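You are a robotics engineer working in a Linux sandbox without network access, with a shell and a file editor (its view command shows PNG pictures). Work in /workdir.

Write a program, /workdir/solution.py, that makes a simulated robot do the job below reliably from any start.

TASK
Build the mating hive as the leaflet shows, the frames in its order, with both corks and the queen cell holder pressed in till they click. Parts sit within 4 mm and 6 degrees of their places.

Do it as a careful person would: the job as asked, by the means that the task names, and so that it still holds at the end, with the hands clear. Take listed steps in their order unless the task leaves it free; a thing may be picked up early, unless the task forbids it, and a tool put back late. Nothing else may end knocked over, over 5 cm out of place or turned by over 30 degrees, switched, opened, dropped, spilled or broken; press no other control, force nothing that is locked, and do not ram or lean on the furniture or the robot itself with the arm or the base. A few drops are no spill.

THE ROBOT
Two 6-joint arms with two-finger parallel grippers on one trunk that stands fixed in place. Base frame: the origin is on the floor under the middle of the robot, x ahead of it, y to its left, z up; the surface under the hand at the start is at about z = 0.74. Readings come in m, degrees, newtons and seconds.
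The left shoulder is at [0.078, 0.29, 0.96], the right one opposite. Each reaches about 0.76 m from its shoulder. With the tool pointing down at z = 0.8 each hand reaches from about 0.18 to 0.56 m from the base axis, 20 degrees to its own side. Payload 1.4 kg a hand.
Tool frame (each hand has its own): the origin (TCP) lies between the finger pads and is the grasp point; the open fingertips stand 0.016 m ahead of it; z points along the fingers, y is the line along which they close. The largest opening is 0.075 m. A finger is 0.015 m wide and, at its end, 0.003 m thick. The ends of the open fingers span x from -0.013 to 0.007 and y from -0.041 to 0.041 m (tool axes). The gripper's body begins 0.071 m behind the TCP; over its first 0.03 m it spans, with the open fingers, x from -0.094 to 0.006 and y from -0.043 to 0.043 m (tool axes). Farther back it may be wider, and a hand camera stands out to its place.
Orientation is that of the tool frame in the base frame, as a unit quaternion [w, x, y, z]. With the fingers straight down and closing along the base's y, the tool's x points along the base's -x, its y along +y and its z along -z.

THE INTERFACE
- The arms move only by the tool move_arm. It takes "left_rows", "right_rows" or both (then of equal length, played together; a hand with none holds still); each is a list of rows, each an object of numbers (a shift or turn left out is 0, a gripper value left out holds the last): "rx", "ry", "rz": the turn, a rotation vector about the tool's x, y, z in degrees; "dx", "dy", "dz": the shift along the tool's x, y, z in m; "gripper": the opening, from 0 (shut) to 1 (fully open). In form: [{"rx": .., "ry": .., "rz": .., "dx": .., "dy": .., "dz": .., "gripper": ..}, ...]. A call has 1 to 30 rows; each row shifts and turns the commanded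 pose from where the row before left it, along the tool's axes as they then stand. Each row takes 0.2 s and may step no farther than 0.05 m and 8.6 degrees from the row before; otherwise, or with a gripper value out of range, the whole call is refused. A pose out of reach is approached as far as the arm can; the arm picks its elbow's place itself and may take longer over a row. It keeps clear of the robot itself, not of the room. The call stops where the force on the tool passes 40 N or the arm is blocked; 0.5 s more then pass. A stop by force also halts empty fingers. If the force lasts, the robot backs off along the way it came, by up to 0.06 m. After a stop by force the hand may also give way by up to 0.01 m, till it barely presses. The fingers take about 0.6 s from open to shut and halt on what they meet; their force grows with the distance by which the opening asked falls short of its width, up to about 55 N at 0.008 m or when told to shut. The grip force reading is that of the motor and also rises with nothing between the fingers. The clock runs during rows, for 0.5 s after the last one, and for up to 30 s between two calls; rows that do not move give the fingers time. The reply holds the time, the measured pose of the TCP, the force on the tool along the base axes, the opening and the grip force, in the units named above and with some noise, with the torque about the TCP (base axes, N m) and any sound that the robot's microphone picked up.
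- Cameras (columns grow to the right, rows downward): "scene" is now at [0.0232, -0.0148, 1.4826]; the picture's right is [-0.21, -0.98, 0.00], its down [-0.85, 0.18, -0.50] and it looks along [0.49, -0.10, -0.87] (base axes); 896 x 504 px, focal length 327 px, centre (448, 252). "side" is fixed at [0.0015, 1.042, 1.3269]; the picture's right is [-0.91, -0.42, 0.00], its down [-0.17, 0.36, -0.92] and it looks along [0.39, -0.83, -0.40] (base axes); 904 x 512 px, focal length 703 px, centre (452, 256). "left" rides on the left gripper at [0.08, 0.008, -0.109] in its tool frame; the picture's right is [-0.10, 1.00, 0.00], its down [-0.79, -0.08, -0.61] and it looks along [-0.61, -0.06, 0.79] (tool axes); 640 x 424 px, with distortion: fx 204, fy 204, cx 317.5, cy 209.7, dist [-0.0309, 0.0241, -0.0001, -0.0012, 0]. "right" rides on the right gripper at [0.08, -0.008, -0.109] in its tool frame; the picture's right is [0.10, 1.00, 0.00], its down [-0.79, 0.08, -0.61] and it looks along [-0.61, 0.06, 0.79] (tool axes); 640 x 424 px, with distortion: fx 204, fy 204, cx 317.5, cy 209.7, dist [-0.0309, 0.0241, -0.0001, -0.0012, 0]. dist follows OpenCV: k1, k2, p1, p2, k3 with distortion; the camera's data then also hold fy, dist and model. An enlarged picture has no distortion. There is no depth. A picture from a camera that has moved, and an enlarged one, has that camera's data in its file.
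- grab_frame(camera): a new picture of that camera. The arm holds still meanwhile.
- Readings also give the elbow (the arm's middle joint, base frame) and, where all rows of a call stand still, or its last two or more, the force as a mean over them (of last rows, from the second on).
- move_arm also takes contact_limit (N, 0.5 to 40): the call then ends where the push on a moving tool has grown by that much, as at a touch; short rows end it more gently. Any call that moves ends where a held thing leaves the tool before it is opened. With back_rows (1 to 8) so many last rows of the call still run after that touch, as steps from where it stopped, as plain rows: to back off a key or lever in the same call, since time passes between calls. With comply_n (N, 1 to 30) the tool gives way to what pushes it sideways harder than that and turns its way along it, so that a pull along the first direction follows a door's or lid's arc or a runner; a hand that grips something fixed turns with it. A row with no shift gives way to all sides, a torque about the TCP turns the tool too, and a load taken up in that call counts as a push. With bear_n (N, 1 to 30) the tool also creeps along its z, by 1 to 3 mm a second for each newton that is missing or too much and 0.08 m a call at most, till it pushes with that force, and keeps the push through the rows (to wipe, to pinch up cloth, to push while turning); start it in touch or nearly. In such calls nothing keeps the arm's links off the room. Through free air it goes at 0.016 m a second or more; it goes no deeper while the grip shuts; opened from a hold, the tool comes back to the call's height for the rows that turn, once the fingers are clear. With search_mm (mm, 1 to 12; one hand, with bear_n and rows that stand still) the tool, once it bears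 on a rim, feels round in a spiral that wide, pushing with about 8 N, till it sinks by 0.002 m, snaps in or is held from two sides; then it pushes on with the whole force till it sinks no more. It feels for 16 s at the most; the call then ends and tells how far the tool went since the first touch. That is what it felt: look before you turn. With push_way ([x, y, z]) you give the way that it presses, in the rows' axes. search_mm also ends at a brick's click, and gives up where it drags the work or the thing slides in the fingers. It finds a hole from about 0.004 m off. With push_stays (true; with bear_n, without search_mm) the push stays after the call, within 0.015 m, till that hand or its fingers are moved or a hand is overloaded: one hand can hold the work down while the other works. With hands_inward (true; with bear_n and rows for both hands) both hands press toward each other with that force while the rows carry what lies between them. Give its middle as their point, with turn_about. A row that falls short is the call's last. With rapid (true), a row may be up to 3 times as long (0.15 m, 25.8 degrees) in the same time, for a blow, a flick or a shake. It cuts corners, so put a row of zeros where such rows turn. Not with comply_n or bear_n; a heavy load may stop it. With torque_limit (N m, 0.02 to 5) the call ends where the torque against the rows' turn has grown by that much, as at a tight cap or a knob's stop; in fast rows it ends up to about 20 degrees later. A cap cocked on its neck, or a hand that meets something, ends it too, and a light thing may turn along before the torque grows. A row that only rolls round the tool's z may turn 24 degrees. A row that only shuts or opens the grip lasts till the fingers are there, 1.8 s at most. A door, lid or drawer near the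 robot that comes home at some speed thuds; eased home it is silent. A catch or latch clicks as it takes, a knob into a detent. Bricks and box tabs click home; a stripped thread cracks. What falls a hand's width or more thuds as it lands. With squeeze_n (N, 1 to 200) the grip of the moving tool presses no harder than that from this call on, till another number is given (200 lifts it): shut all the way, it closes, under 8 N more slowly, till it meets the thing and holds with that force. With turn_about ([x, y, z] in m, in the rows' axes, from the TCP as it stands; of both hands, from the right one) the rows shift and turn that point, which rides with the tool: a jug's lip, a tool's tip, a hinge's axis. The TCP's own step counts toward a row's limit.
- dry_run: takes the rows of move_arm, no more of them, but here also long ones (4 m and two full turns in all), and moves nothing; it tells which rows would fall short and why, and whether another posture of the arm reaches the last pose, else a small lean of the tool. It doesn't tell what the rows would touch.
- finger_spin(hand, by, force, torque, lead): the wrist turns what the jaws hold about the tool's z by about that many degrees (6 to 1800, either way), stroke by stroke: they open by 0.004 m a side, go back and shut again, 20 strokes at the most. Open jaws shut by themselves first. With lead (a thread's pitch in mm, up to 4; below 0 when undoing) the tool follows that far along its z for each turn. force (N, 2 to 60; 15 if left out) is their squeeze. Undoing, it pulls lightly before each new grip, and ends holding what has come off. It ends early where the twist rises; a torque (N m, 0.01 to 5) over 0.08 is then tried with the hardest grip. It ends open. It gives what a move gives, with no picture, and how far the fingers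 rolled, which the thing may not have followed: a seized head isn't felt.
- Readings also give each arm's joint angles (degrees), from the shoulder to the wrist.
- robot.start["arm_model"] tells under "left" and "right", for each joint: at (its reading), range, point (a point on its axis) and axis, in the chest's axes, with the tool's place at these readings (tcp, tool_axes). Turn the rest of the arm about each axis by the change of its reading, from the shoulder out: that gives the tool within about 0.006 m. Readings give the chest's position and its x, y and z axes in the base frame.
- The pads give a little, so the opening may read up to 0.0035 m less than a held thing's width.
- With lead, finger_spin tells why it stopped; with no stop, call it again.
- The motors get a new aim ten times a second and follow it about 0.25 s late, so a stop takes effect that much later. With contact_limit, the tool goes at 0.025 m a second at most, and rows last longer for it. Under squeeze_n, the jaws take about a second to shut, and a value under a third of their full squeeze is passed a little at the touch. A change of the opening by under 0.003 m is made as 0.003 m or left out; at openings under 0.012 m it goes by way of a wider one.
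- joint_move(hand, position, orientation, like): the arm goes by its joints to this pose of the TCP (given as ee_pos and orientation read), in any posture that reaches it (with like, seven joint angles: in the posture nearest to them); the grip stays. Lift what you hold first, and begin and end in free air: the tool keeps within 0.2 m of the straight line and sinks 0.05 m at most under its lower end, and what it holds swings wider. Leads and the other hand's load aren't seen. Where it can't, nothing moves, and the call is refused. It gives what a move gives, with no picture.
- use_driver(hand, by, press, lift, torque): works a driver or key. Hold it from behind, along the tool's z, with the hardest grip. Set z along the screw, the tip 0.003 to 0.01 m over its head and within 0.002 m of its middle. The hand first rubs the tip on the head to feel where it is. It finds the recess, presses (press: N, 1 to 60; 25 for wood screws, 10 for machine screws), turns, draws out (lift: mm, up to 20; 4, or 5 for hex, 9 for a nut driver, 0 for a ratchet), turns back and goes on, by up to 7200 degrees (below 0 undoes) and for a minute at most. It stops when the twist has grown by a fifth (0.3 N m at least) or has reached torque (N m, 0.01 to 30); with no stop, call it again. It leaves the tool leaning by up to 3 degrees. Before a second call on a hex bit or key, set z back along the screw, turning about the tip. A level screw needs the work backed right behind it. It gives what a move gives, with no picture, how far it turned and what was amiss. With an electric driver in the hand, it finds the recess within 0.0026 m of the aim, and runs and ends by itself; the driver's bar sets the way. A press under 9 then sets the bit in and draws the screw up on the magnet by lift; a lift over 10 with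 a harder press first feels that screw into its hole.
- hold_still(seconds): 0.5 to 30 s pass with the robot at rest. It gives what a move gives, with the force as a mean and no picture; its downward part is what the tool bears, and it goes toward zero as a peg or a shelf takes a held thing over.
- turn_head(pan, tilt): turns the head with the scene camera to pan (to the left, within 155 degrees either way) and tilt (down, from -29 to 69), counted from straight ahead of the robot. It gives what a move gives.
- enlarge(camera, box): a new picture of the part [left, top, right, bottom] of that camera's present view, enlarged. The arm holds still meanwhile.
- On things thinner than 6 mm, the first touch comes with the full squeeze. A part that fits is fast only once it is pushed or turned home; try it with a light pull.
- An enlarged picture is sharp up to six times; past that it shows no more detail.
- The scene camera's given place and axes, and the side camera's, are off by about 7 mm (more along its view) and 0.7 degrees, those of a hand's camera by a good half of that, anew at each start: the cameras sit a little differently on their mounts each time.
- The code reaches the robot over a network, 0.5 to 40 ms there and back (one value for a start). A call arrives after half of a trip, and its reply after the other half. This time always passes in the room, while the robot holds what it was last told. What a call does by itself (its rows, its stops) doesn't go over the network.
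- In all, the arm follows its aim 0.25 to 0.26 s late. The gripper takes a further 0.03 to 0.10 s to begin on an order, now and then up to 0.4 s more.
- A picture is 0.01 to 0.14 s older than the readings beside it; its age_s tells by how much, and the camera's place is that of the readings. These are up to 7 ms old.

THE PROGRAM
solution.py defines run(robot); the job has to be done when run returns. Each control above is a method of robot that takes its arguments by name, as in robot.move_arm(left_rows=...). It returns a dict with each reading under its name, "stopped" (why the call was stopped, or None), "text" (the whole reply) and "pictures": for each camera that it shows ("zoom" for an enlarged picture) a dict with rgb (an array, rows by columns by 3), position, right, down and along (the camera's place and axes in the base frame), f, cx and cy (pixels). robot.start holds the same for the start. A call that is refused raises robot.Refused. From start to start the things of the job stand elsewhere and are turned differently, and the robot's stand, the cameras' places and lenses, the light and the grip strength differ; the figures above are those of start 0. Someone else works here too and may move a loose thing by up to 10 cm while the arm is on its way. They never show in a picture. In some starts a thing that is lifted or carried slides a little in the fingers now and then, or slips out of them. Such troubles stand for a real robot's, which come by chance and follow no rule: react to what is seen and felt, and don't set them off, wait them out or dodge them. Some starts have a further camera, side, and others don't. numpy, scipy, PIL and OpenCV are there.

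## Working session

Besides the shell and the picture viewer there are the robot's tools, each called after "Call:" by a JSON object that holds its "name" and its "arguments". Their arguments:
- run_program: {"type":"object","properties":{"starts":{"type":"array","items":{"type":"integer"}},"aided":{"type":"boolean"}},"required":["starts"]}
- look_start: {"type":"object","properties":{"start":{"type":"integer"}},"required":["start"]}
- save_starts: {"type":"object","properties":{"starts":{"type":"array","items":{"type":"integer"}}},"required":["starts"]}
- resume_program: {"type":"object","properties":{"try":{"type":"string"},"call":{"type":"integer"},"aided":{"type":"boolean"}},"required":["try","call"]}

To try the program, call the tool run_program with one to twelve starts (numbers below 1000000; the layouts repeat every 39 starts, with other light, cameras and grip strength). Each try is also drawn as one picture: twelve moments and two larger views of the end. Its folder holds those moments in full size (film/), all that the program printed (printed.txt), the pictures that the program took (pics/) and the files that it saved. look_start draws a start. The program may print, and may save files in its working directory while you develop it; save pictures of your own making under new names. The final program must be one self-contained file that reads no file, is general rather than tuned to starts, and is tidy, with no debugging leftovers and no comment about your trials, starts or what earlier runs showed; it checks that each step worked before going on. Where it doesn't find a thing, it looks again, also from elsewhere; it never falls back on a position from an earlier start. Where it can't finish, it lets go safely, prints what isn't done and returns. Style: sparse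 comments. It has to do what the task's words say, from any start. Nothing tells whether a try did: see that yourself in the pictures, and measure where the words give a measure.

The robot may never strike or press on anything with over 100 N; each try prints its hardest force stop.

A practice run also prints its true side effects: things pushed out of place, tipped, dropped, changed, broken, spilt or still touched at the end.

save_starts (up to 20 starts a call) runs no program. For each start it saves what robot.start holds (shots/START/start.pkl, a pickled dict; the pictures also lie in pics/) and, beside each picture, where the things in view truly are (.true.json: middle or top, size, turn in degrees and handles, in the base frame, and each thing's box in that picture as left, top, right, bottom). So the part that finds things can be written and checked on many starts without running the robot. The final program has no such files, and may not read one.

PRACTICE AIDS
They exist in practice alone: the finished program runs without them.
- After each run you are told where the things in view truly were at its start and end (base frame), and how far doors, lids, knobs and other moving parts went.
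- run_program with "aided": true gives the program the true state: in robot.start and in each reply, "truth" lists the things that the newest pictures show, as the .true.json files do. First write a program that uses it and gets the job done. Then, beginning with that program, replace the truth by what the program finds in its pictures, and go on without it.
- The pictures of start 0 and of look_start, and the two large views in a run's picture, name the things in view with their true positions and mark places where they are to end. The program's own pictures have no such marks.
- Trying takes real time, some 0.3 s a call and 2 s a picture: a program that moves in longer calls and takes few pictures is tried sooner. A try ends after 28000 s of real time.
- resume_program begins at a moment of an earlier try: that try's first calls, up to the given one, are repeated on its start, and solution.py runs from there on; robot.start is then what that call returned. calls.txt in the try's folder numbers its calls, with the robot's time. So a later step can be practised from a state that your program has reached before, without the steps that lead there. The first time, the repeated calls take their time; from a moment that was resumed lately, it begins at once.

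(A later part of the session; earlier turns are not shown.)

```bash
cd /workdir; cat src/i_arm.py; cat build.py
```

```text
# ---------------------------------------------------------------- moving an arm

PARKED = np.array([-110.0, 0, 65, 85, 90, 0])
MARKS = np.array([(0, 0, 16), (-95, 0, -50), (95, 0, -130), (-44, 0, -166)]) * MM
STILL = {'dx': 0.0}


class Snag(Exception):
    """A step didn't go as it should."""


def route(chain, room, start, goal, width, load, other):
    """Joint angles to pass through on a clear way, which keeps the more distance the farther it is from its ends."""
    marks = np.vstack([MARKS, load[::max(1, len(load) // 8)]])
    ends = placed(chain.forward(np.array([start, goal]))[0], marks)

    def free(q, ease):
        T = chain.forward(q)[0]
        away = np.linalg.norm(placed(T, marks)[:, None] - ends, axis=-1).max(-1).min(-1) / ease
        grade = np.digitize(away, (0.025, 0.05, 0.09))
        good = room.clear(chain, q, width, grade, load if len(load) else None) & np.all((q > Q_LOW) & (q < Q_HIGH), 1)
        good[good] = apart(*balls(chain, q[good], width, load[::3]), *other) > np.array([-0.02, -0.005, 0.01, 0.03])[grade[good]]
        return good | (away < 0.008)

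    def farthest(a, b, ease):
        """How much of the way from a to b is clear, from 0 to 1."""
        sweep = np.linalg.norm(np.diff(placed(chain.forward(np.linspace(a, b, 5))[0], marks), axis=0), axis=-1).max(1).sum()
        s = np.linspace(0, 1, int(sweep / 0.009) + 3)
        for some in np.split(np.arange(1, len(s)), [4, 14, 40]):
            good = free(a + s[some, None] * (b - a), ease) if len(some) else np.ones(1, bool)
            if not good.all():
                return s[some[good.argmin()] - 1]
        return 1

    def length(path):
        return np.linalg.norm(np.diff(path, axis=0) * (1, 1, 0.8, 0.6, 0.5, 0.3), axis=-1).sum(0)

    def shortened(path, ease):
        kept = [0]
        while kept[-1] < len(path) - 1:
            i = kept[-1]
            kept.append(next(k for k in range(len(path) - 1, i, -1) if k == i + 1 or farthest(path[i], path[k], ease) == 1))
        return [path[k] for k in kept]

    if farthest(start, goal, 1) == 1:
        return [start, goal]
    trees, found = ([[start]], [[goal]]), []
    for k in range(1500):
        ease = 1 + k // 300 * 0.6
        mine, theirs = trees[k % 2], trees[1 - k % 2]
        branch = mine[RNG.integers(len(mine))]
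        T, far = chain.forward(branch[-1])[0][0], RNG.uniform(0.04, 0.14)
        if k % 6 < 2 or k < 8:
            step = Z * RNG.uniform(0.2, 1) - T[:3, 2] * RNG.uniform(0, 1) * (k > 1) + RNG.normal(0, min(0.03 * k, 0.5), 3)
            aim = chain.solve(shifted(T, far * unit(step)))[0][0]
        else:
            aim = branch[-1] + far * (RNG.normal(0, 130, 6) - (0, 130, 0, 0, 0, 0)) + (theirs[0][0] - branch[-1]) * RNG.uniform(-0.7, 0.7, 6).clip(0)
        share = farthest(branch[-1], aim, ease)
        if share > 0.2:
            mine.append(branch + [branch[-1] + (aim - branch[-1]) * share * 0.9])
            for match in sorted(theirs, key=lambda t: length([mine[-1][-1], t[-1]]) + 0.3 * length(t))[:2]:
                if farthest(mine[-1][-1], match[-1], ease) == 1:
                    found.append(shortened((mine[-1] + match[::-1])[::1 - 2 * (k % 2)], ease))
        if len(found) > 3 or found and k > 100:
            return min(found, key=length)
    raise Snag('no clear way for the %s arm' % chain.hand)


class Arm(Chain):
    """An arm: q is what its joints read, aim what they are told, T where its tool truly is, and load what it holds at G."""

    def __init__(self, robot, hand):
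        super().__init__(hand)
        self.robot, self.other, self.view = robot, None, None
        self.q, self.load, self.G, self.lost, self.opening = None, None, None, False, 0.075
        self.note(robot.start)
        self.aim = self.q
        self.eye = inv(self.T) @ View(robot.start['pictures'][hand]).told

    def note(self, reply):
        read = pose(reply[self.hand + '_ee_pos'], Rotation.from_quat(np.roll(reply[self.hand + '_orientation'], -1)).as_matrix())
        q = arm_solve(self.hand, read)[0][0]
        if self.q is not None and np.linalg.norm(q - self.q) > 0.1:
            self.travel(np.linalg.norm(q - self.q))
        self.q, self.width, self.force = q, reply[self.hand + '_gripper_width'], np.array(reply[self.hand + '_contact_force'])
        self.update()

    def update(self):
        self.T = self.forward(self.q)[0][0]
        if self.load is not None:
            self.load.T = self.T @ inv(self.G)

    def play(self, qs, extra=(STILL,), **options):
        """Sends the joints through qs, one row each. Returns what the robot said."""
        Ts = arm_chain(self.hand, np.vstack([self.aim, *qs]))[0]
        steps = [inv(a) @ b for a, b in zip(Ts, Ts[1:])]
        rows = [dict(zip(('dx', 'dy', 'dz', 'rx', 'ry', 'rz'), np.r_[D[:3, 3], np.degrees(rotvec(D))].tolist())) for D in steps] + list(extra)
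        said, self.lost = '', False
        for some in np.array_split(np.arange(len(rows)), (len(rows) + 29) // 30):
            reply = self.robot.move_arm(**{self.hand + '_rows': [rows[i] for i in some]}, **options)
            said += reply['text']
            self.note(reply)
            self.other.note(reply)
            if reply['stopped']:
                self.aim, self.lost = self.q, 'left the tool' in reply['stopped']
                raise Snag(reply['stopped'])
            self.aim = [self.aim, *qs][min(some[-1] + 1, len(qs))]
        return said

    def rows(self, qs, pace):
        """Thins out a dense path to rows of at most pace metres."""
        qs = np.asarray(qs)
        pts = placed(arm_chain(self.hand, qs)[0], np.vstack([np.eye(3), -np.eye(3)]) * 0.25)
        count = np.r_[0, np.cumsum(np.linalg.norm(np.diff(pts, axis=0), axis=-1).max(1) / pace + 1e-9)]
        ticks = np.linspace(0, count[-1], int(count[-1]) + 2)[1:]
        return list(np.column_stack([np.interp(ticks, count, joint) for joint in qs.T]))

    def shake(self, q, size):
        """Rows of a dying shake, which leaves the joints in the middle of their friction and play."""
        return [q + size * a * np.array([1, -0.7, 0.7, 1, 1, 1.3]) for a in np.repeat([1, -0.75, 0.55, -0.4, 0.27, -0.15, 0], 2) if size]

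    def follow(self, nodes, shake):
        qs = []
        for a, b in zip(nodes, nodes[1:]):
            dense = np.linspace(a, b, 100)
            pts = placed(arm_chain(self.hand, dense)[0], MARKS)
            rest = np.minimum(*[np.linalg.norm(pts - end, axis=-1).max(1) for end in pts[[0, -1]]])
            qs += self.rows(dense, np.minimum(0.012 + 0.3 * rest[1:], 0.033))
        self.play(qs + self.shake(qs[-1], shake))
        self.aim = self.q

    def line(self, T, pace):
        """Rows for a straight move of the aim to a true pose."""
        start = self.forward(self.aim)[0][0]
        qs, spare = self.solve([blend(start, T, s) for s in np.linspace(0, 1, 12)])
        if spare[-1] < -4 or np.abs(np.diff(qs, axis=0)).max() > 25:
            raise Snag('out of reach of the %s arm' % self.hand)
        return self.rows(np.vstack([self.aim, qs[1:]]), pace)

    def glide(self, T, pace=0.008, shake=0.0):
        qs = self.line(T, pace)
        self.play(qs + self.shake(qs[-1], shake))
        if shake:
            self.aim = self.q

    def grip(self, *widths):
        self.play([], [{'gripper': float(np.clip(w / 0.075, 0, 1))} for w in widths] + [STILL])

    def body(self):
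        """The gripper and its load, as things that hide others."""
        return gripper(self.T, self.width) + [self.load] * (self.load is not None)

    def carried(self):
        return np.zeros((0, 3)) if self.load is None else carry(inv(self.G), outline(self.load.name))

    def picture(self, pts, least=250):
        """An enlarged picture from the hand's camera that takes in these points."""
        lens = self.robot.start['pictures'][self.hand]
        size = np.array(lens['rgb'].shape[1::-1])
        local = carry(inv(self.T @ self.eye), pts)
        px = (local[:, :2] / local[:, 2:].clip(0.02) * lens['f'] + (lens['cx'], lens['cy'])).clip(0, size)
        half = size / 2 * np.clip(np.max((np.ptp(px, axis=0) + 40) / size), least / size[0], 0.96)
        middle = ((px.min(0) + px.max(0)) / 2).clip(half, size - half)
        view = View(self.robot.enlarge(camera=self.hand, box=[int(v) for v in (*middle - half, *middle + half)])['pictures']['zoom'])
        self.view, view.T = view, self.T @ self.eye
        return view

    def find_fingers(self):
        """Finds how the camera truly sits, from the outline of the open fingers."""
        view = self.picture(carry(self.T, np.array([(0, 55, 16), (0, -55, 16), (0, 0, -35)]) * MM))
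        fingers, roots = gripper(self.T, self.width, FINGER_FACE)[:2], Thing('', Shape([block((-100, 8), 170, (-80, -40), 'black')]), self.T)
        if merit_of(fit([view], fingers, [roots], [Unknown([view], view.T[:3, 3], leeway(3.2, 0.25))])) < 0.7:
            return False
        self.eye = inv(self.T) @ view.T
        return True
"""build.py [final] | [last=N] [skip=a,b] [ck=path] [extra=file]"""
import sys,glob,zlib,base64
a=dict(x.split('=') if '=' in x else (x,1) for x in sys.argv[1:])
s=''.join(open(f).read() for f in sorted(glob.glob('src/[a-x]_*.py')))
if 'final' not in a:
    s+=open('z_debug.py').read()
    s+='\nLAST=%s\nSKIP=[%s]\n'%(a.get('last',99),a.get('skip',''))
    if 'ck' in a:
        import pickle
        st=pickle.load(open(a['ck'],'rb'))
        for h in st['lens']: st['lens'][h]['rgb']=st['lens'][h]['rgb']*0
        print('resume at call',st['n'])
        s+='import zlib,base64\nCKPT=zlib.decompress(base64.b85decode(%r))\n'%base64.b85encode(zlib.compress(pickle.dumps(st)))
    else: s+='CKPT=None\n'
    if 'extra' in a: s+=open(a['extra']).read()
compile(s,'solution.py','exec')
open('solution.py','w').write(s)
```

```bash
cd /workdir; cat z_debug.py; cat src/h_plan.py
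```

```text
# ======== dev only
import pickle, time, os, sys, traceback
from PIL import Image
np.set_printoptions(precision=1, suppress=True, linewidth=200)
LOG = open('log.txt', 'w'); T00 = time.time()
class Spy:
    def __init__(s, robot): s.r = robot; s.n = 0; s.start = robot.start; s.Refused = robot.Refused; s.last = robot.start
    def __getattr__(s, k):
        def f(**kw):
            s.n += 1; r = getattr(s.r, k)(**kw)
            if 'clock' in r and k not in ('enlarge', 'grab_frame'): s.last = r
            if r.get('truth'): s.truth = r['truth']
            if r.get('stopped'): log('STOPPED', r['stopped'])
            t = r.get('text', '')
            for ln in t.split('\n'):
                if any(w in ln.lower() for w in ('sound', 'click', 'thud', 'heard', 'short', 'crack')): log('TEXT', ln[:200])
            return r
        return f
def log(*a): print('%4d' % SPY.n, *a, file=LOG, flush=True)
def draw(v, things, hiders=(), most=1500):
    im = v.rgb.copy()
    e = Edges(v, things, hiders, 4, most)
    if len(e.uv):
        f, s = e.match(np.zeros(len(e.uv)), 2)
        for (u, w), ok in zip(np.round(e.uv).astype(int), (np.abs(f) < 1.6) & (s > 0.15)):
            im[w:w + 2, u:u + 2] = (0, 255, 255) if ok else (255, 0, 255)
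    return im
def d6(A, B):
    D = inv(A) @ B
    return np.r_[D[:3, 3] * 1e3, np.degrees(rotvec(D))]
def w6(A, B): return np.r_[(B - A)[:3, 3] * 1e3, np.degrees(rotvec(B @ inv(A)))]
def wrap(cls, name, before=None, after=None):
    f = getattr(cls, name)
    def g(*a, **k):
        c = before(*a, **k) if before else None
        r = f(*a, **k)
        if after: after(c, r, *a, **k)
        return r
    setattr(cls, name, g)
def _pic(c, r, arm, *a, **k): arm.lastview = r
wrap(Arm, 'picture', after=_pic)
def _b(b, arm, pts, target=None, *a, **k): return arm.T, arm.G, target and target.T, time.process_time(), state(b), (arm.hand, pts, target and b.world.things.index(target), a, k)
def _a(c, r, b, arm, pts, target=None, *a, **k):
    sh = r; held = r.get(arm.load)
    s = 'look %s f%d arm%s m%.2f' % (arm.hand[0], arm.lastview.f, w6(c[0], arm.T), merit_of(sh) if sh else -1)
    if target is not None: s += ' | %s %.2f/%d %s' % (target.name, *sh.get(target, (0, 0)), w6(c[2], target.T))
    if arm.load is not None: s += ' | held %.2f/%d %s' % (*held, d6(c[1], arm.G))
    log(s, '%.1fs' % (time.process_time() - c[3]))
    Image.fromarray(draw(arm.lastview, [t for t in b.world.known() if t.name != 'leaflet'], gripper(arm.T, arm.width) + gripper(arm.other.T, arm.other.width))).save('o%04d.jpg' % SPY.n, quality=80)
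    pickle.dump(dict(st=c[4], args=c[5], after=state(b), pic={**arm.lastview.pic, 'rgb': cv2.imencode('.png', arm.lastview.rgb)[1]}), open('l%04d.pkl' % SPY.n, 'wb'))
wrap(Builder, 'look', _b, _a)
wrap(View, '__init__', after=lambda c, r, v, pic: setattr(v, 'pic', {k: pic[k] for k in ('f', 'cx', 'cy', 'position', 'along', 'down')}))
def _g(c, r, arm, T, *a, **k): log('  glide', arm.hand[0], 'err', w6(T, arm.T), 'F', arm.force)
wrap(Arm, 'glide', after=_g)
wrap(Arm, 'grip', after=lambda c, r, arm, *w: log('  grip', arm.hand[0], np.array(w) * 1e3, '->%.1f' % (arm.width * 1e3)))
wrap(Builder, 'go', lambda *a: time.process_time(), lambda c, r, b, arm, q: log('  go', arm.hand[0], q.round(0), 'qerr', arm.q - q, '%.1fs' % (time.process_time() - c)))
def _ab(c, r, part, place):
    log('  above %.1f' % r, d6(place, part.T))
_f = Builder.above
def _above(part, place):
    global _lastab
    r = _f(part, place)
    if r != globals().get('_lastab'): _ab(None, r, part, place)
    _lastab = r; return r
Builder.above = staticmethod(_above)
def _p(c, p, pl, starts):
    if np.isfinite(p.cost):
        G = p.hold.G; log('PLAN', pl.name, p.chain.hand, p.kind, '%.1f' % p.cost, carry(G, [0, 0, .008]) * 1e3, 'xyz'[np.abs(G[:3, 1]).argmax()], 'z', G[:3, 2], 'S', p.S[:3, 3] * 1e3, '%.1fs' % (time.process_time() - c))
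    else: log('PLAN', pl.name, 'NONE', [len(h) for h in starts.values()])
wrap(Planner, 'plan', lambda *a: time.process_time(), _p)
wrap(Builder, 'insert', after=lambda c, r, *a: log('INSERTED', r))
wrap(Arm, 'find_fingers', lambda arm: arm.eye, lambda c, r, arm: log('fingers', r, d6(c, arm.eye)))
def _rv(c, r, w, view):
    log('REVIEW missing', w.missing(), [(t.name, t.centre * 1e3) for t in w.known() if t not in c or gap(c[t], t.T)[0] > 0.002])
    Image.fromarray(draw(view, w.known(), most=400)).save('r%04d.jpg' % SPY.n, quality=85)
wrap(World, 'review', lambda w, v: {t: t.T for t in w.known()}, _rv)
wrap(Builder, 'recover', lambda b: log('RECOVER', traceback.format_exc().strip().split('\n')[-1], [f.name for f in traceback.extract_tb(sys.exc_info()[2]) if f.name != 'g']))
def state(b):
    w = b.world; idx = {id(t): i for i, t in enumerate(w.things)}
    return pickle.dumps(dict(things=[{**{k: v for k, v in t.__dict__.items() if k not in ('shape', 'base')}, 'base': idx.get(id(t.base))} for t in w.things],
              world={k: v for k, v in w.__dict__.items() if k != 'things'}, builder={k: v for k, v in b.__dict__.items() if k not in ('robot', 'world', 'arms')},
              arms=[{**{k: v for k, v in a.__dict__.items() if k not in ('robot', 'other', 'load', 'lastview', 'hold', 'source')}, 'load': idx.get(id(a.load)), 'hold': a.hold.__dict__ if a.load else None} for a in b.arms]))
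def save(b, tag):
    pickle.dump(dict(st=state(b), lens={h: {**b.robot.start['pictures'][h]} for h in HANDS}, n=SPY.n, tag=tag), open('ck_%s.pkl' % tag, 'wb'))
def restore(b, st):
    st = pickle.loads(st); w = b.world; w.things = []
    for d in st['things']:
        t = Thing(d['name'], SHAPES[d['name']]); t.__dict__.update(d); w.things.append(t)
    for t in w.things: t.base = None if t.base is None else w.things[t.base]
    w.__dict__.update(st['world']); b.__dict__.update(st['builder'])
    for a, d in zip(b.arms, st['arms']):
        a.__dict__.update(d)
        if a.load is not None: a.load = w.things[a.load]; a.hold = Holds(**a.hold)
def load(robot, st):
    robot.start = {**robot.start, 'pictures': st['lens']}
    b = Builder(robot); restore(b, st['st'])
    for a in b.arms: a.note(robot.start)
    return b
def run(robot):
    global SPY
    SPY = robot = Spy(robot)
    try:
        if CKPT:
            st = pickle.loads(CKPT); SPY.n = st['n']; b = load(robot, st); first = int(st['tag'])
        else:
            b = Builder(robot); b.begin(); first = 0
        for k, (name, local) in enumerate(STEPS):
            if k < first or k > LAST or k in SKIP: continue
            save(b, '%02d' % k); log('STEP', k, name, 'real %.0fs clock %.0f' % (time.time() - T00, SPY.last['clock']))
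            try: b.step(name, local)
            except Snag:
                if any(a.load for a in b.arms) or 'wall' in name: raise
                log('SKIPPED', name)
        save(b, '%02d' % (LAST + 1)); log('END real %.0fs' % (time.time() - T00))
    except Exception as e:
        log(traceback.format_exc()[-700:]); save(b, 'fail'); print('FAILED', repr(e)[:200])


# ---------------------------------------------------------------- grips and plans

def round_spots(z, width):
    return [((0, 0, z), (np.cos(a), np.sin(a), 0), width, 8, 0) for a in np.arange(6) * np.pi / 6]


def frame_spots(body):
    return ([((x, 0, z), Y, body, 4.5, abs(x) / 60 + (z - 74) / 6) for x in range(-42, 43, 14) for z in (74, 77.5)]
            + [((56 * s, 0, 74), axis, width, 4.5, 2.5) for s in BOTH for axis, width in ((Y, 10), (Z, 12))])


def end_spots(*across):
    return ([((x, 0, 82), Y, 10, 7, abs(x) / 40) for x in (-32, -16, 0, 16, 32)]
            + [((37 * s, 0, z), Y, 10, 7, 1) for s in BOTH for z in (12, 50)] + [((0, -11.5, z), X, 48, 5, 2) for z in (18, 30)]
            + [((x * s, 0, z), X, width, 7, 2) for s in BOTH for x, z, width in across])


SLIDE_SPOTS = ([((0, -11, 54), X, 13.8, 6, 0), ((0, -11, 54), Z, 16, 6, 0.3), ((0, 0, 31), Z, 62, 5, 1.5)]
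               + [((0, 0, z), X, 36, 7, 0.8) for z in (12, 26, 40, 54)]
               + [((x, 0, z), Y, 3, 7, 0.3) for x, z in ((0, 9), (9, 12), (-9, 12), (10, 30), (-10, 30))])

# Where a part can be pinched: the point, the line of closing, the width, the room left beside each finger and a cost.
SPOTS = {
    'side wall': ([((28 * k, 0, 83), Y, 10, 7, abs(k) * 0.5) for k in range(-3, 4)]
                  + [((28 * k, 0, z), X, 16.4, 3.3, 1.5 + abs(k) * 0.4 + (z - 85) / 3) for k in range(-3, 4) for z in (85, 86.5, 88)]
                  + [((103 * s, 0, 50), Y, 10, 7, 2) for s in BOTH] + [((x, 0, 11), Y, 10, 7, 1) for x in (-50, 0, 50)]),
    'entrance wall': end_spots((30.25, 4, 34.5)), 'vent wall': end_spots((29.25, 27, 36.5)),
    'entrance slide': SLIDE_SPOTS, 'vent slide': SLIDE_SPOTS, 'feeder': frame_spots(20),
    **dict.fromkeys(('honey frame', 'dark frame', 'wax frame', 'dummy'), frame_spots(15)),
    'crown board': [((42 * s, 0, 22), (np.cos(a), np.sin(a), 0), 18, 8, 2 * np.sin(a) ** 2) for s in BOTH for a in np.arange(6) * np.pi / 6],
    'cork': round_spots(14, 24) + [((0, 0, 10.4), Z, 20.8, 8, 1)], 'holder': round_spots(8.5, 21.6),
    'roof': [((x, 0, 62), Y, 20, 9, abs(x) / 30) for x in range(-60, 61, 20)],
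}
# Where a thing can be pinched only to drag it.
HANDLES = {'roof': [((x * s, 0, 62), Y, 20, 9, 0) for x in (100, 135) for s in BOTH],
           'hive': [((123 * s, 55 * t, z), X, 26, 9, z / 30) for s in BOTH for t in BOTH for z in (65, 90, 114)]}
WEIGHT = {'side wall': 1.0, 'entrance wall': 0.5, 'vent wall': 0.5, 'crown board': 0.9, 'roof': 2.0, **dict.fromkeys(BAR_PAINT, 0.4)}
SMALL = ('entrance slide', 'vent slide', 'cork', 'holder')
STAND_OFF = 35


class Holds:
    """Ways to hold a part: tool poses in its frame, widths, openings that clear it, costs, and the poses before the fingers shut."""

    def __init__(self, G, width, opening, cost, A=None):
        self.G, self.width, self.opening, self.cost = np.asarray(G), np.asarray(width), np.asarray(opening), np.asarray(cost, float)
        self.A = self.G if A is None else np.asarray(A)

    def __len__(self):
        return len(self.cost)

    def __getitem__(self, i):
        return Holds(self.G[i], self.width[i], self.opening[i], self.cost[i], self.A[i])

    def askew(self):
        return Holds(self.A, self.width, self.opening, self.cost)

    def plus(self, cost):
        """Those that stay possible with an added cost, the cheapest first."""
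        total = self.cost + cost
        return Holds(self.G, self.width, self.opening, total, self.A)[np.argsort(total)[:np.isfinite(total).sum()]]


def pinch(point, axis):
    return tool_pose(np.array(point) * MM, -Z if axis[2] == 0 else Y, np.array(axis))


@functools.cache
def grips(name, dragging=False):
    shape, rows = SHAPES[name], []
    for point, axis, width, room, cost in SPOTS.get(name, []) + HANDLES.get(name, []) * dragging:
        first = pinch(point, axis)
        manners = [(4, room, 0), (8.5, room, 0.4), (12, room, 0.7)] + [(13.5, 3.5, 2)] * (name in SMALL)
        for flip, angle, (depth, room, fine) in itertools.product((0, 180), range(0, 360, 15), manners):
            rows.append((first @ turn(Y, angle) @ turn(Z, flip) @ at(0, 0, -depth), width * MM, (width + 2 * room) * MM, cost + fine))
    holds = Holds(*zip(*rows))
    pts = np.hstack([FINE.at(holds.G, holds.width + 3 * MM), FINE.at(holds.G, holds.opening), FINE.at(holds.G @ at(0, 0, -15), holds.opening)])
    near = np.all((pts > shape.low - MM) & (pts < shape.high + MM), -1)
    hit = np.zeros(near.shape, bool)
    hit[near] = np.min([s.depth(pts[near]) for s in shape.hard], 0) < 0.9 * MM
    return holds[~hit.any(1)]


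@functools.cache
def rough_grips(name):
    """The grips, and others that are askew to the part, so that it turns as the fingers shut."""
    rng, pts, true = np.random.default_rng(0), SHAPES[name].pts, grips(name)
    rows = list(zip(true.G, true.width, true.opening, true.cost, true.G))
    if name not in SMALL:
        for (G, width, opening, cost, _), lean in itertools.product(list(rows), (-7, -3.5, 3.5, 7)):
            rows.append((G, width, opening + 2 * MM, cost + abs(lean) / 3, G @ at(0, 0, 4) @ turn(X, lean) @ at(0, 0, -4)))
    for k in rng.integers(len(SPOTS[name]), size=16000 * (name in SMALL)):
        point, axis, width, _, cost = SPOTS[name][k]
        angle, twist, lean, depth = rng.uniform((0, -45, -25, 4), (360, 45, 25, 13))
        G = pinch(point, axis) @ turn(Y, angle) @ turn(Z, twist + 180 * rng.integers(2)) @ turn(X, lean) @ at(0, 0, -depth)
        x, y, z = carry(inv(G), pts).T / MM
        within = (z < 18) & (x < 8) & (x > z - 25)
        y, skew = y[within], np.hypot(twist, lean)
        if len(y) and np.ptp(y) < min(width + 3 + 0.6 * skew, 63) and not (name == 'holder' and pts[within, 2].min() < -9 * MM):
            G = G @ at(0, (y.min() + y.max()) / 2)
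            rows.append((G, width * MM, min(np.ptp(y) + 13, 75) * MM, cost + 1 + (skew / 22) ** 2 + depth / 10, G))
    return Holds(*zip(*rows))


@functools.cache
def outline(name):
    return dots(SHAPES[name], 12, 0)[0]


@functools.cache
def stations():
    """Poses in mid air at which a part may pass from hand to hand."""
    rng = np.random.default_rng(0)
    n = 3000
    S = np.tile(np.eye(4), (n, 1, 1))
    lean = Rotation.from_rotvec(rng.standard_normal((n, 3)) * rng.choice([0.15, 0.5, 2], (n, 1)))
    S[:, :3, :3] = (lean * Rotation.from_rotvec(np.outer(rng.uniform(0, 2 * np.pi, n), Z))).as_matrix()
    S[:, :3, 3] = rng.uniform((0.28, -0.12, 0.92), (0.48, 0.12, 1.08), (n, 3))
    return S


class Plan:
    """The next thing to do with a part: the hold to take on it, and then where to bring it."""

    def __init__(self, cost=np.inf, chain=None, hold=None, kind=None, S=None, taker=None, take=None, end=None):
        self.cost, self.chain, self.hold, self.kind, self.S, self.taker, self.take = cost, chain, hold, kind, S, taker, take
        self.end, self.then = end, None


def cheapest(plans):
    return min(plans, key=lambda p: p.cost, default=Plan())


def some_of(holds, count):
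    """A mixed choice of the better holds."""
    return holds[np.argsort(holds.cost + RNG.uniform(0, 2, len(holds)))[:count]]


class Planner:
    """Finds a way to bring a part to one of its places, directly, from hand to hand or by way of the table."""

    def __init__(self, chains, room, name, places, way_in, top):
        self.chains, self.room, self.name, self.places, self.way_in, self.top = chains, room, name, np.array(places), way_in, top

    def strain(self, chain, holds, S, way):
        """The joints along a way and at the stand-off, and the cost of reach and weight, for pairs of holds and poses."""
        T = S @ holds.G
        Ts = np.stack([T, T @ at(0, 0, -STAND_OFF / 2), T @ at(0, 0, -STAND_OFF)] + [pose(d) @ T for d in way], 1)
        q, room = chain.solve(Ts)
        q, room = q.reshape(len(T), -1, 6), room.reshape(len(T), -1).min(1)
        lever = (S[:, :3, :3] @ (SHAPES[self.name].centre - holds.G[:, :3, 3])[..., None])[..., 0]
        twist = np.abs(np.sum(np.cross(lever, Z) * T[:, :3, 1], 1)) * WEIGHT.get(self.name, 0)
        cost = 0.25 * (16 - room).clip(0) ** 2 / 12 + twist / 0.03 + 1.2 * (1 + T[:, 2, 2])
        return q, np.where((room > 3) & (np.abs(q - q[:, :1]).max((1, 2)) < 60), cost, np.inf)

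    def rate(self, chain, holds, poses, way):
        """The cost of each hold (rows) on the part at each pose (columns)."""
        i, j = np.indices((len(holds), len(poses))).reshape(2, -1)
        if not len(i):
            return np.zeros((len(holds), len(poses)))
        q, cost = self.strain(chain, holds[i], poses[j], way)
        for grade, fine in ((0, np.inf), (1, 1.0)):
            left = np.flatnonzero(np.isfinite(cost))
            for k in range(q.shape[1]):
                good = self.room.clear(chain, q[left, k], (holds.opening if k < 3 else holds.width)[i[left]], grade)
                cost[left[~good]] += fine
                left = left[good]
        left = np.flatnonzero(np.isfinite(cost))
        T = poses[j[left]] @ holds.G[i[left]]
        cost[left] += 2.0 * ~self.room.shows(eyes_of(T @ at(0, 0, -STAND_OFF)), T[:, :3, 3])
        return cost.reshape(len(holds), -1)

    def direct(self, chain, holds):
        cost = holds.cost[:, None] + self.rate(chain, holds, self.places, self.way_in)
        if not len(holds):
            return Plan()
        i, j = np.unravel_index(cost.argmin(), cost.shape)
        return Plan(cost[i, j], chain, holds[i], 'place', self.places[j])

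    def hand_over(self, giver, gives, taker, takes, enough=5):
        marks = np.array([(0, 0, 5), (-44, 0, -100), (-44, 0, -140), (75, 0, -120), (-45, 0, -50)]) * MM, np.array([7, 48, 34, 24, 26]) * MM
        gives, takes = some_of(gives, 500), some_of(takes, 800)
        i, j = np.nonzero(apart(placed(gives.G, marks[0])[:, None], marks[1], placed(takes.G, marks[0])[None], marks[1]) > 0)
        plans = []
        for k in np.argsort(gives.cost[i] + takes.cost[j])[:1500]:
            give, take = gives[i[k]], takes[j[k]]
            for hull, share in ((COARSE, 0.15), (FINE, 0.3)):
                a, b = [hull.at([h.G, h.G @ at(0, 0, -22)], h.opening).reshape(-1, 3) for h in (give, take)]
                spare = apart(a, np.tile(share * hull.size, 2), b, np.tile(share * hull.size, 2)) / MM
                if spare < 2:
                    break
            else:
                plans.append(self.meet(giver, give, taker, take))
                plans[-1].cost += max(0, 10 - spare) / 4
                if sum(np.isfinite(p.cost) for p in plans) >= enough or len(plans) > 10 * enough:
                    break
        return cheapest(plans)

    def meet(self, giver, give, taker, take):
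        S = stations() @ pose(-SHAPES[self.name].centre)
        qs, cost = [], 4 + give.cost + take.cost + (1 - S[:, 2, 2]) * WEIGHT.get(self.name, 0)
        for chain, hold in ((giver, give), (taker, take)):
            q, c = self.strain(chain, hold[None], S, ())
            qs.append(q)
            cost = cost + 0.5 * c
        k = np.argsort(cost)[:30]
        k = k[np.isfinite(cost[k])]
        for chain, hold, q in zip((giver, taker), (give, take), qs):
            k = k[self.room.clear(chain, q[k, 0], hold.opening, 3, carry(inv(hold.G), outline(self.name)))]
            k = k[self.room.clear(chain, q[k, 2], hold.opening, 3)]
        if len(k):
            (a, ra), (b, rb) = balls(giver, qs[0][k, 0], give.opening), balls(taker, qs[1][k, 0], take.opening)
            k = k[np.minimum(apart(a[:, :13], ra[:13], b, rb), apart(a, ra, b[:, :13], rb[:13])) > 0.03]
        return Plan(cost[k[0]], giver, give, 'hand over', S[k[0]], taker, take) if len(k) else Plan()

    def by_table(self, starts, ends, rest, later=None):
        """A spot to set the part down at, from which it is easily taken with one of the end holds, also in a later room."""
        taker, up = later or self, [0.03 * Z]
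        S = np.array([pose((*RNG.uniform((0.245, -0.55), (0.55, 0.45)), TABLE_Z), turn(Z, RNG.uniform(0, 360))) @ rest for _ in range(5000)])
        for some in (outline(self.name)[::10], outline(self.name)):
            pts = placed(S, some)
            S = S[self.room.bare(pts) & taker.room.bare(pts) & np.all(pts[..., :2] @ self.top[:, :2].T + self.top[:, 2] < 0, (1, 2))]
        S = S[np.argsort(np.abs(S[:, 1, 3] + 0.05) + RNG.uniform(0, 0.5, len(S)))[:400]]
        starts, ends = [{c: some_of(h, n) for c, h in some.items()} for some, n in ((starts, 30), (ends, 250 if later else 40))]
        before = {c: h.cost[:, None] + self.rate(c, h, S, up) for c, h in starts.items()}
        usable = np.flatnonzero(np.any([np.isfinite(cost).any(0) for cost in before.values()], 0))[:120]
        ease = np.zeros((2, len(S)))
        ease[:, usable] = [np.exp(-h.cost[:, None] - taker.rate(c, h, S[usable], up)).sum(0) for c, h in ends.items()]
        after = -np.log(ease + 0.01).sum(0) if later else 1 - np.log(ease.sum(0) + 1e-99)
        after[ease.sum(0) == 0] = np.inf
        plans = []
        for chain, cost in before.items():
            if cost.size:
                i, j = np.unravel_index((cost + after).argmin(), cost.shape)
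                plans.append(Plan(5 + 2 * ('wall' in self.name) + cost[i, j] + after[j], chain, starts[chain][i], 'set down', S[j]))
        return cheapest(plans)

    def aside(self, starts, T, later):
        """A plan to set the part down, as it lies at T, where it is easy to take."""
        rest = lying(SHAPES[self.name], T[2, :3])
        ends = later.ends() if self.name in PRESSED else dict.fromkeys(self.chains, grips(self.name))
        return self.by_table(starts, {c: h[h.G[:, :3, 2] @ rest[2, :3] < -0.4] for c, h in ends.items()}, rest, later)

    def ends(self):
        every = grips(self.name)
        return {c: every.plus(self.rate(c, every, self.places, self.way_in).min(1)) for c in self.chains}

    def picks(self, T, way_out, every=None):
        every = every or grips(self.name)
        return {c: every.plus(self.rate(c, every.askew(), T[None], way_out)[:, 0]) for c in self.chains}

    def hardship(self, poses):
        """How hard the part is to take at each pose; beyond reach it keeps rising."""
        every = grips(self.name, True)
        holds = every[every.G[:, :3, 2] @ poses[0, 2, :3] < -0.3]
        holds = holds[np.random.default_rng(0).permutation(len(holds))[:250]]
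        spare = np.max([[c.solve(S @ holds.G)[1].max() for S in poses] for c in self.chains], 0)
        far = 120 * (np.min([np.linalg.norm(poses[:, :3, 3] - arm_base(c.hand), axis=1) for c in self.chains], 0) - 0.55).clip(0)
        cost = 30 - spare.clip(max=15) / 4
        best = np.argsort(cost + far, kind='stable')[:120]
        for c in self.chains:
            cost[best] = np.minimum(cost[best], (holds.cost[:, None] + self.rate(c, holds, poses[best], [0.03 * Z])).min(0))
        return cost + far

    def plan(self, starts):
        """The best plan that begins with one of these holds, listed by arm."""
        best = cheapest(self.direct(c, h[:150]) for c, h in starts.items())
        least = min((h.cost[0] for h in starts.values() if len(h)), default=np.inf)
        if best.cost <= least + 5:
            return best
        every, ends = grips(self.name), self.ends()
        other = dict(zip(self.chains, self.chains[::-1]))
        plans = [best]
        if 'slide' not in self.name:
            plans.append(self.by_table(starts, ends, rests(self.name)[0][0].T))
        if self.name not in PRESSED and (self.name not in ('crown board', 'roof') or not np.isfinite(cheapest(plans).cost)):
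            plans += [self.hand_over(c, h, other[c], ends[other[c]]) for c, h in starts.items()]
        if not np.isfinite(cheapest(plans).cost):
            for c, holds in starts.items():
                plans += self.there_and_back(c, holds, other[c], every, ends[c])
        best = cheapest(plans)
        last = best.then or best
        if last.kind == 'hand over':
            last.then = self.direct(last.taker, last.take[None])
        return best

    def there_and_back(self, chain, holds, helper, every, ends):
        plans = []
        order = np.argsort(every.cost + RNG.uniform(0, 1.5, len(every)))
        for k in order[:60 if len(holds) and len(ends) else 0]:
            first = self.hand_over(chain, holds[:40], helper, every[[k]], 1)
            if np.isfinite(first.cost):
                first.then = self.hand_over(helper, every[[k]], chain, ends[:60], 1)
                first.cost += first.then.cost
                plans += [first] * int(np.isfinite(first.cost))
            if len(plans) > 3:
                break
        return plans


class Slider(Planner):
    """Finds a way to drag or push a thing over the table."""

    def __init__(self, chains, world, thing):
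        super().__init__(chains, world.room([thing]), thing.name, [], [], world.top())
        self.thing, self.whole = thing, world.room()

    def moved(self, shifts, angles):
        S = np.tile(self.thing.T, (len(angles), 1, 1))
        R, centre = Rotation.from_rotvec(np.outer(angles, Z)).as_matrix(), self.thing.centre
        S[:, :3, :3], S[:, :3, 3] = R @ S[0, :3, :3], centre + shifts + R @ (S[0, :3, 3] - centre)
        return S

    def risk(self, S):
        """The cost of running the thing into others or near the table's edge."""
        height = self.room.height[tuple(self.room.cell(placed(S, outline(self.name))).T)].T
        crowded = np.mean((height > 0) - 0.8 * (height > 5000), 1)
        over = np.max(S[:, :2, 3] @ self.top[:, :2].T + self.top[:, 2], 1) + 0.3 * self.thing.shape.radius
        return 60 * crowded + 200 * over.clip(0)

    def drag(self, chain, judge):
        holds = some_of(self.picks(self.thing.T, [], grips(self.name, True))[chain], 16)
        if not len(holds):
            return Plan()
        shifts = RNG.normal(0, 0.035, (900, 3)) * RNG.choice([1, 2], (900, 1)) * (1, 1, 0) - 0.03 * X
        angles = RNG.normal(0, 1, 900) * RNG.choice([0, 0.06, 0.35], 900)
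        S, half = self.moved(shifts, angles), self.moved(shifts / 2, angles / 2)
        cost = holds.cost[:, None] + 0.2 * (self.rate(chain, holds, S, []) + self.rate(chain, holds, half, []))
        total = 0.2 * cost.min(0) + np.maximum(self.risk(S), self.risk(half)) + 10 * np.linalg.norm(shifts, axis=1) + np.abs(angles)
        k = np.flatnonzero(np.isfinite(total))
        total[k] += judge(S[k]) if len(k) else 0
        k = total.argmin()
        hold = holds[cost[:, k].argmin()]
        return Plan(total[k], chain, hold, 'drag', S[k], end=S[k] @ hold.G)

    def push(self, chain, judge):
        thing, n = self.thing, 1500
        high, blur = (5, 2) if self.name in SMALL else (10, 6)
        solid = Room([thing]).height > 10 * high
        soft = cv2.GaussianBlur(solid.astype(np.float32), (0, 0), blur)
        rim = np.argwhere(~solid & (soft > 0.4))
        rim = rim[np.linalg.norm(rim * MM + Room.LOW - arm_base(chain.hand)[:2], axis=1) < 0.72]
        if not len(rim):
            return Plan()
        rim = RNG.choice(rim, n)
        inward = np.dstack(np.gradient(soft))[tuple(rim.T)] @ (1, 1j)
        inward /= np.abs(inward)
        touch, way = (rim * MM + Room.LOW) @ (1, 1j), inward * np.exp(1j * RNG.uniform(-0.6, 0.6, n))

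        # Plane vectors are complex numbers here. The thing slides and turns under a tip that doesn't slip.
        spread, wanted = 0.8 * thing.shape.radius, RNG.uniform(0.015, 0.13, n)
        shift, angle, travel = np.zeros(n, complex), np.zeros(n), np.zeros(n)
        for _ in range(65):
            lever = 1j * (touch - complex(*thing.centre[:2])) * np.exp(1j * angle) / spread
            force = way - lever * (lever * way.conj()).real / (1 + np.abs(lever) ** 2)
            step = 2 * MM * (travel < wanted) * (np.abs(np.angle(force / inward / np.exp(1j * angle))) < 0.6)
            shift, angle, travel = shift + force * step, angle + (lever * force.conj()).real / spread * step, travel + step
        shift, touch, inward, way = [np.column_stack([c.real, c.imag, np.zeros(n)]) for c in (shift, touch, inward, way)]
        S = self.moved(shift, angle)
        cost = np.where(travel > 0.01, self.risk(S) + 10 * travel + judge(S), np.inf)
        for k in np.argsort(cost)[:np.isfinite(cost).sum()]:
            for spare in np.array((7, 12, 17))[:1 if self.name in SMALL else 3] * MM:
                d = way[k] * (travel[k] + spare)
                T = self.poke(chain, touch[k] - spare * way[k] + Z * (TABLE_Z + (high + 1) * MM), d)
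                if T is not None:
                    return Plan(cost[k], chain, Holds(inv(thing.T) @ T, 0, 0, 0), 'push', S[k], end=shifted(T, d))
        return Plan()

    def poke(self, chain, tip, d):
        """A pose of the shut fingers with their tip at a point, from which they can travel by d."""
        lean = np.cross(unit(tip - arm_base(chain.hand)), Z) * RNG.uniform(-0.3, 1.1, (250, 1)) + RNG.normal(0, 0.3, (250, 3))
        T = np.tile(np.eye(4), (250, 1, 1))
        T[:, :3, :3] = (Rotation.from_rotvec(lean) * Rotation.from_rotvec(np.outer(RNG.uniform(0, 2 * np.pi, 250), Z))).as_matrix() * (-1, 1, -1)
        T[:, :3, 3], back = tip - 0.016 * T[:, :3, 2], -0.01 * unit(d)
        for shift, room, grade in ((0 * d, self.whole, 0), (d, self.room, 0), (d / 2, self.room, 0), (back, self.whole, 0), (back + 0.04 * Z, self.whole, 1)):
            q, spare = chain.solve(pose(shift) @ T)
            T = T[spare > 4][room.clear(chain, q[spare > 4], 0, grade)]
            if not len(T):
                return None
        return T[T[:, 2, 2].argmin()]

    def best(self, hardship, gain):
        """The best way that makes the thing less hard to deal with, by gain at least."""
        def judge(S):
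            hard = hardship(S)
            return np.where(hard < hardship(self.thing.T[None])[0] - gain, hard, np.inf)

        plan = cheapest(self.drag(chain, judge) for chain in self.chains)
        return plan if np.isfinite(plan.cost) else cheapest(self.push(chain, judge) for chain in self.chains)
```

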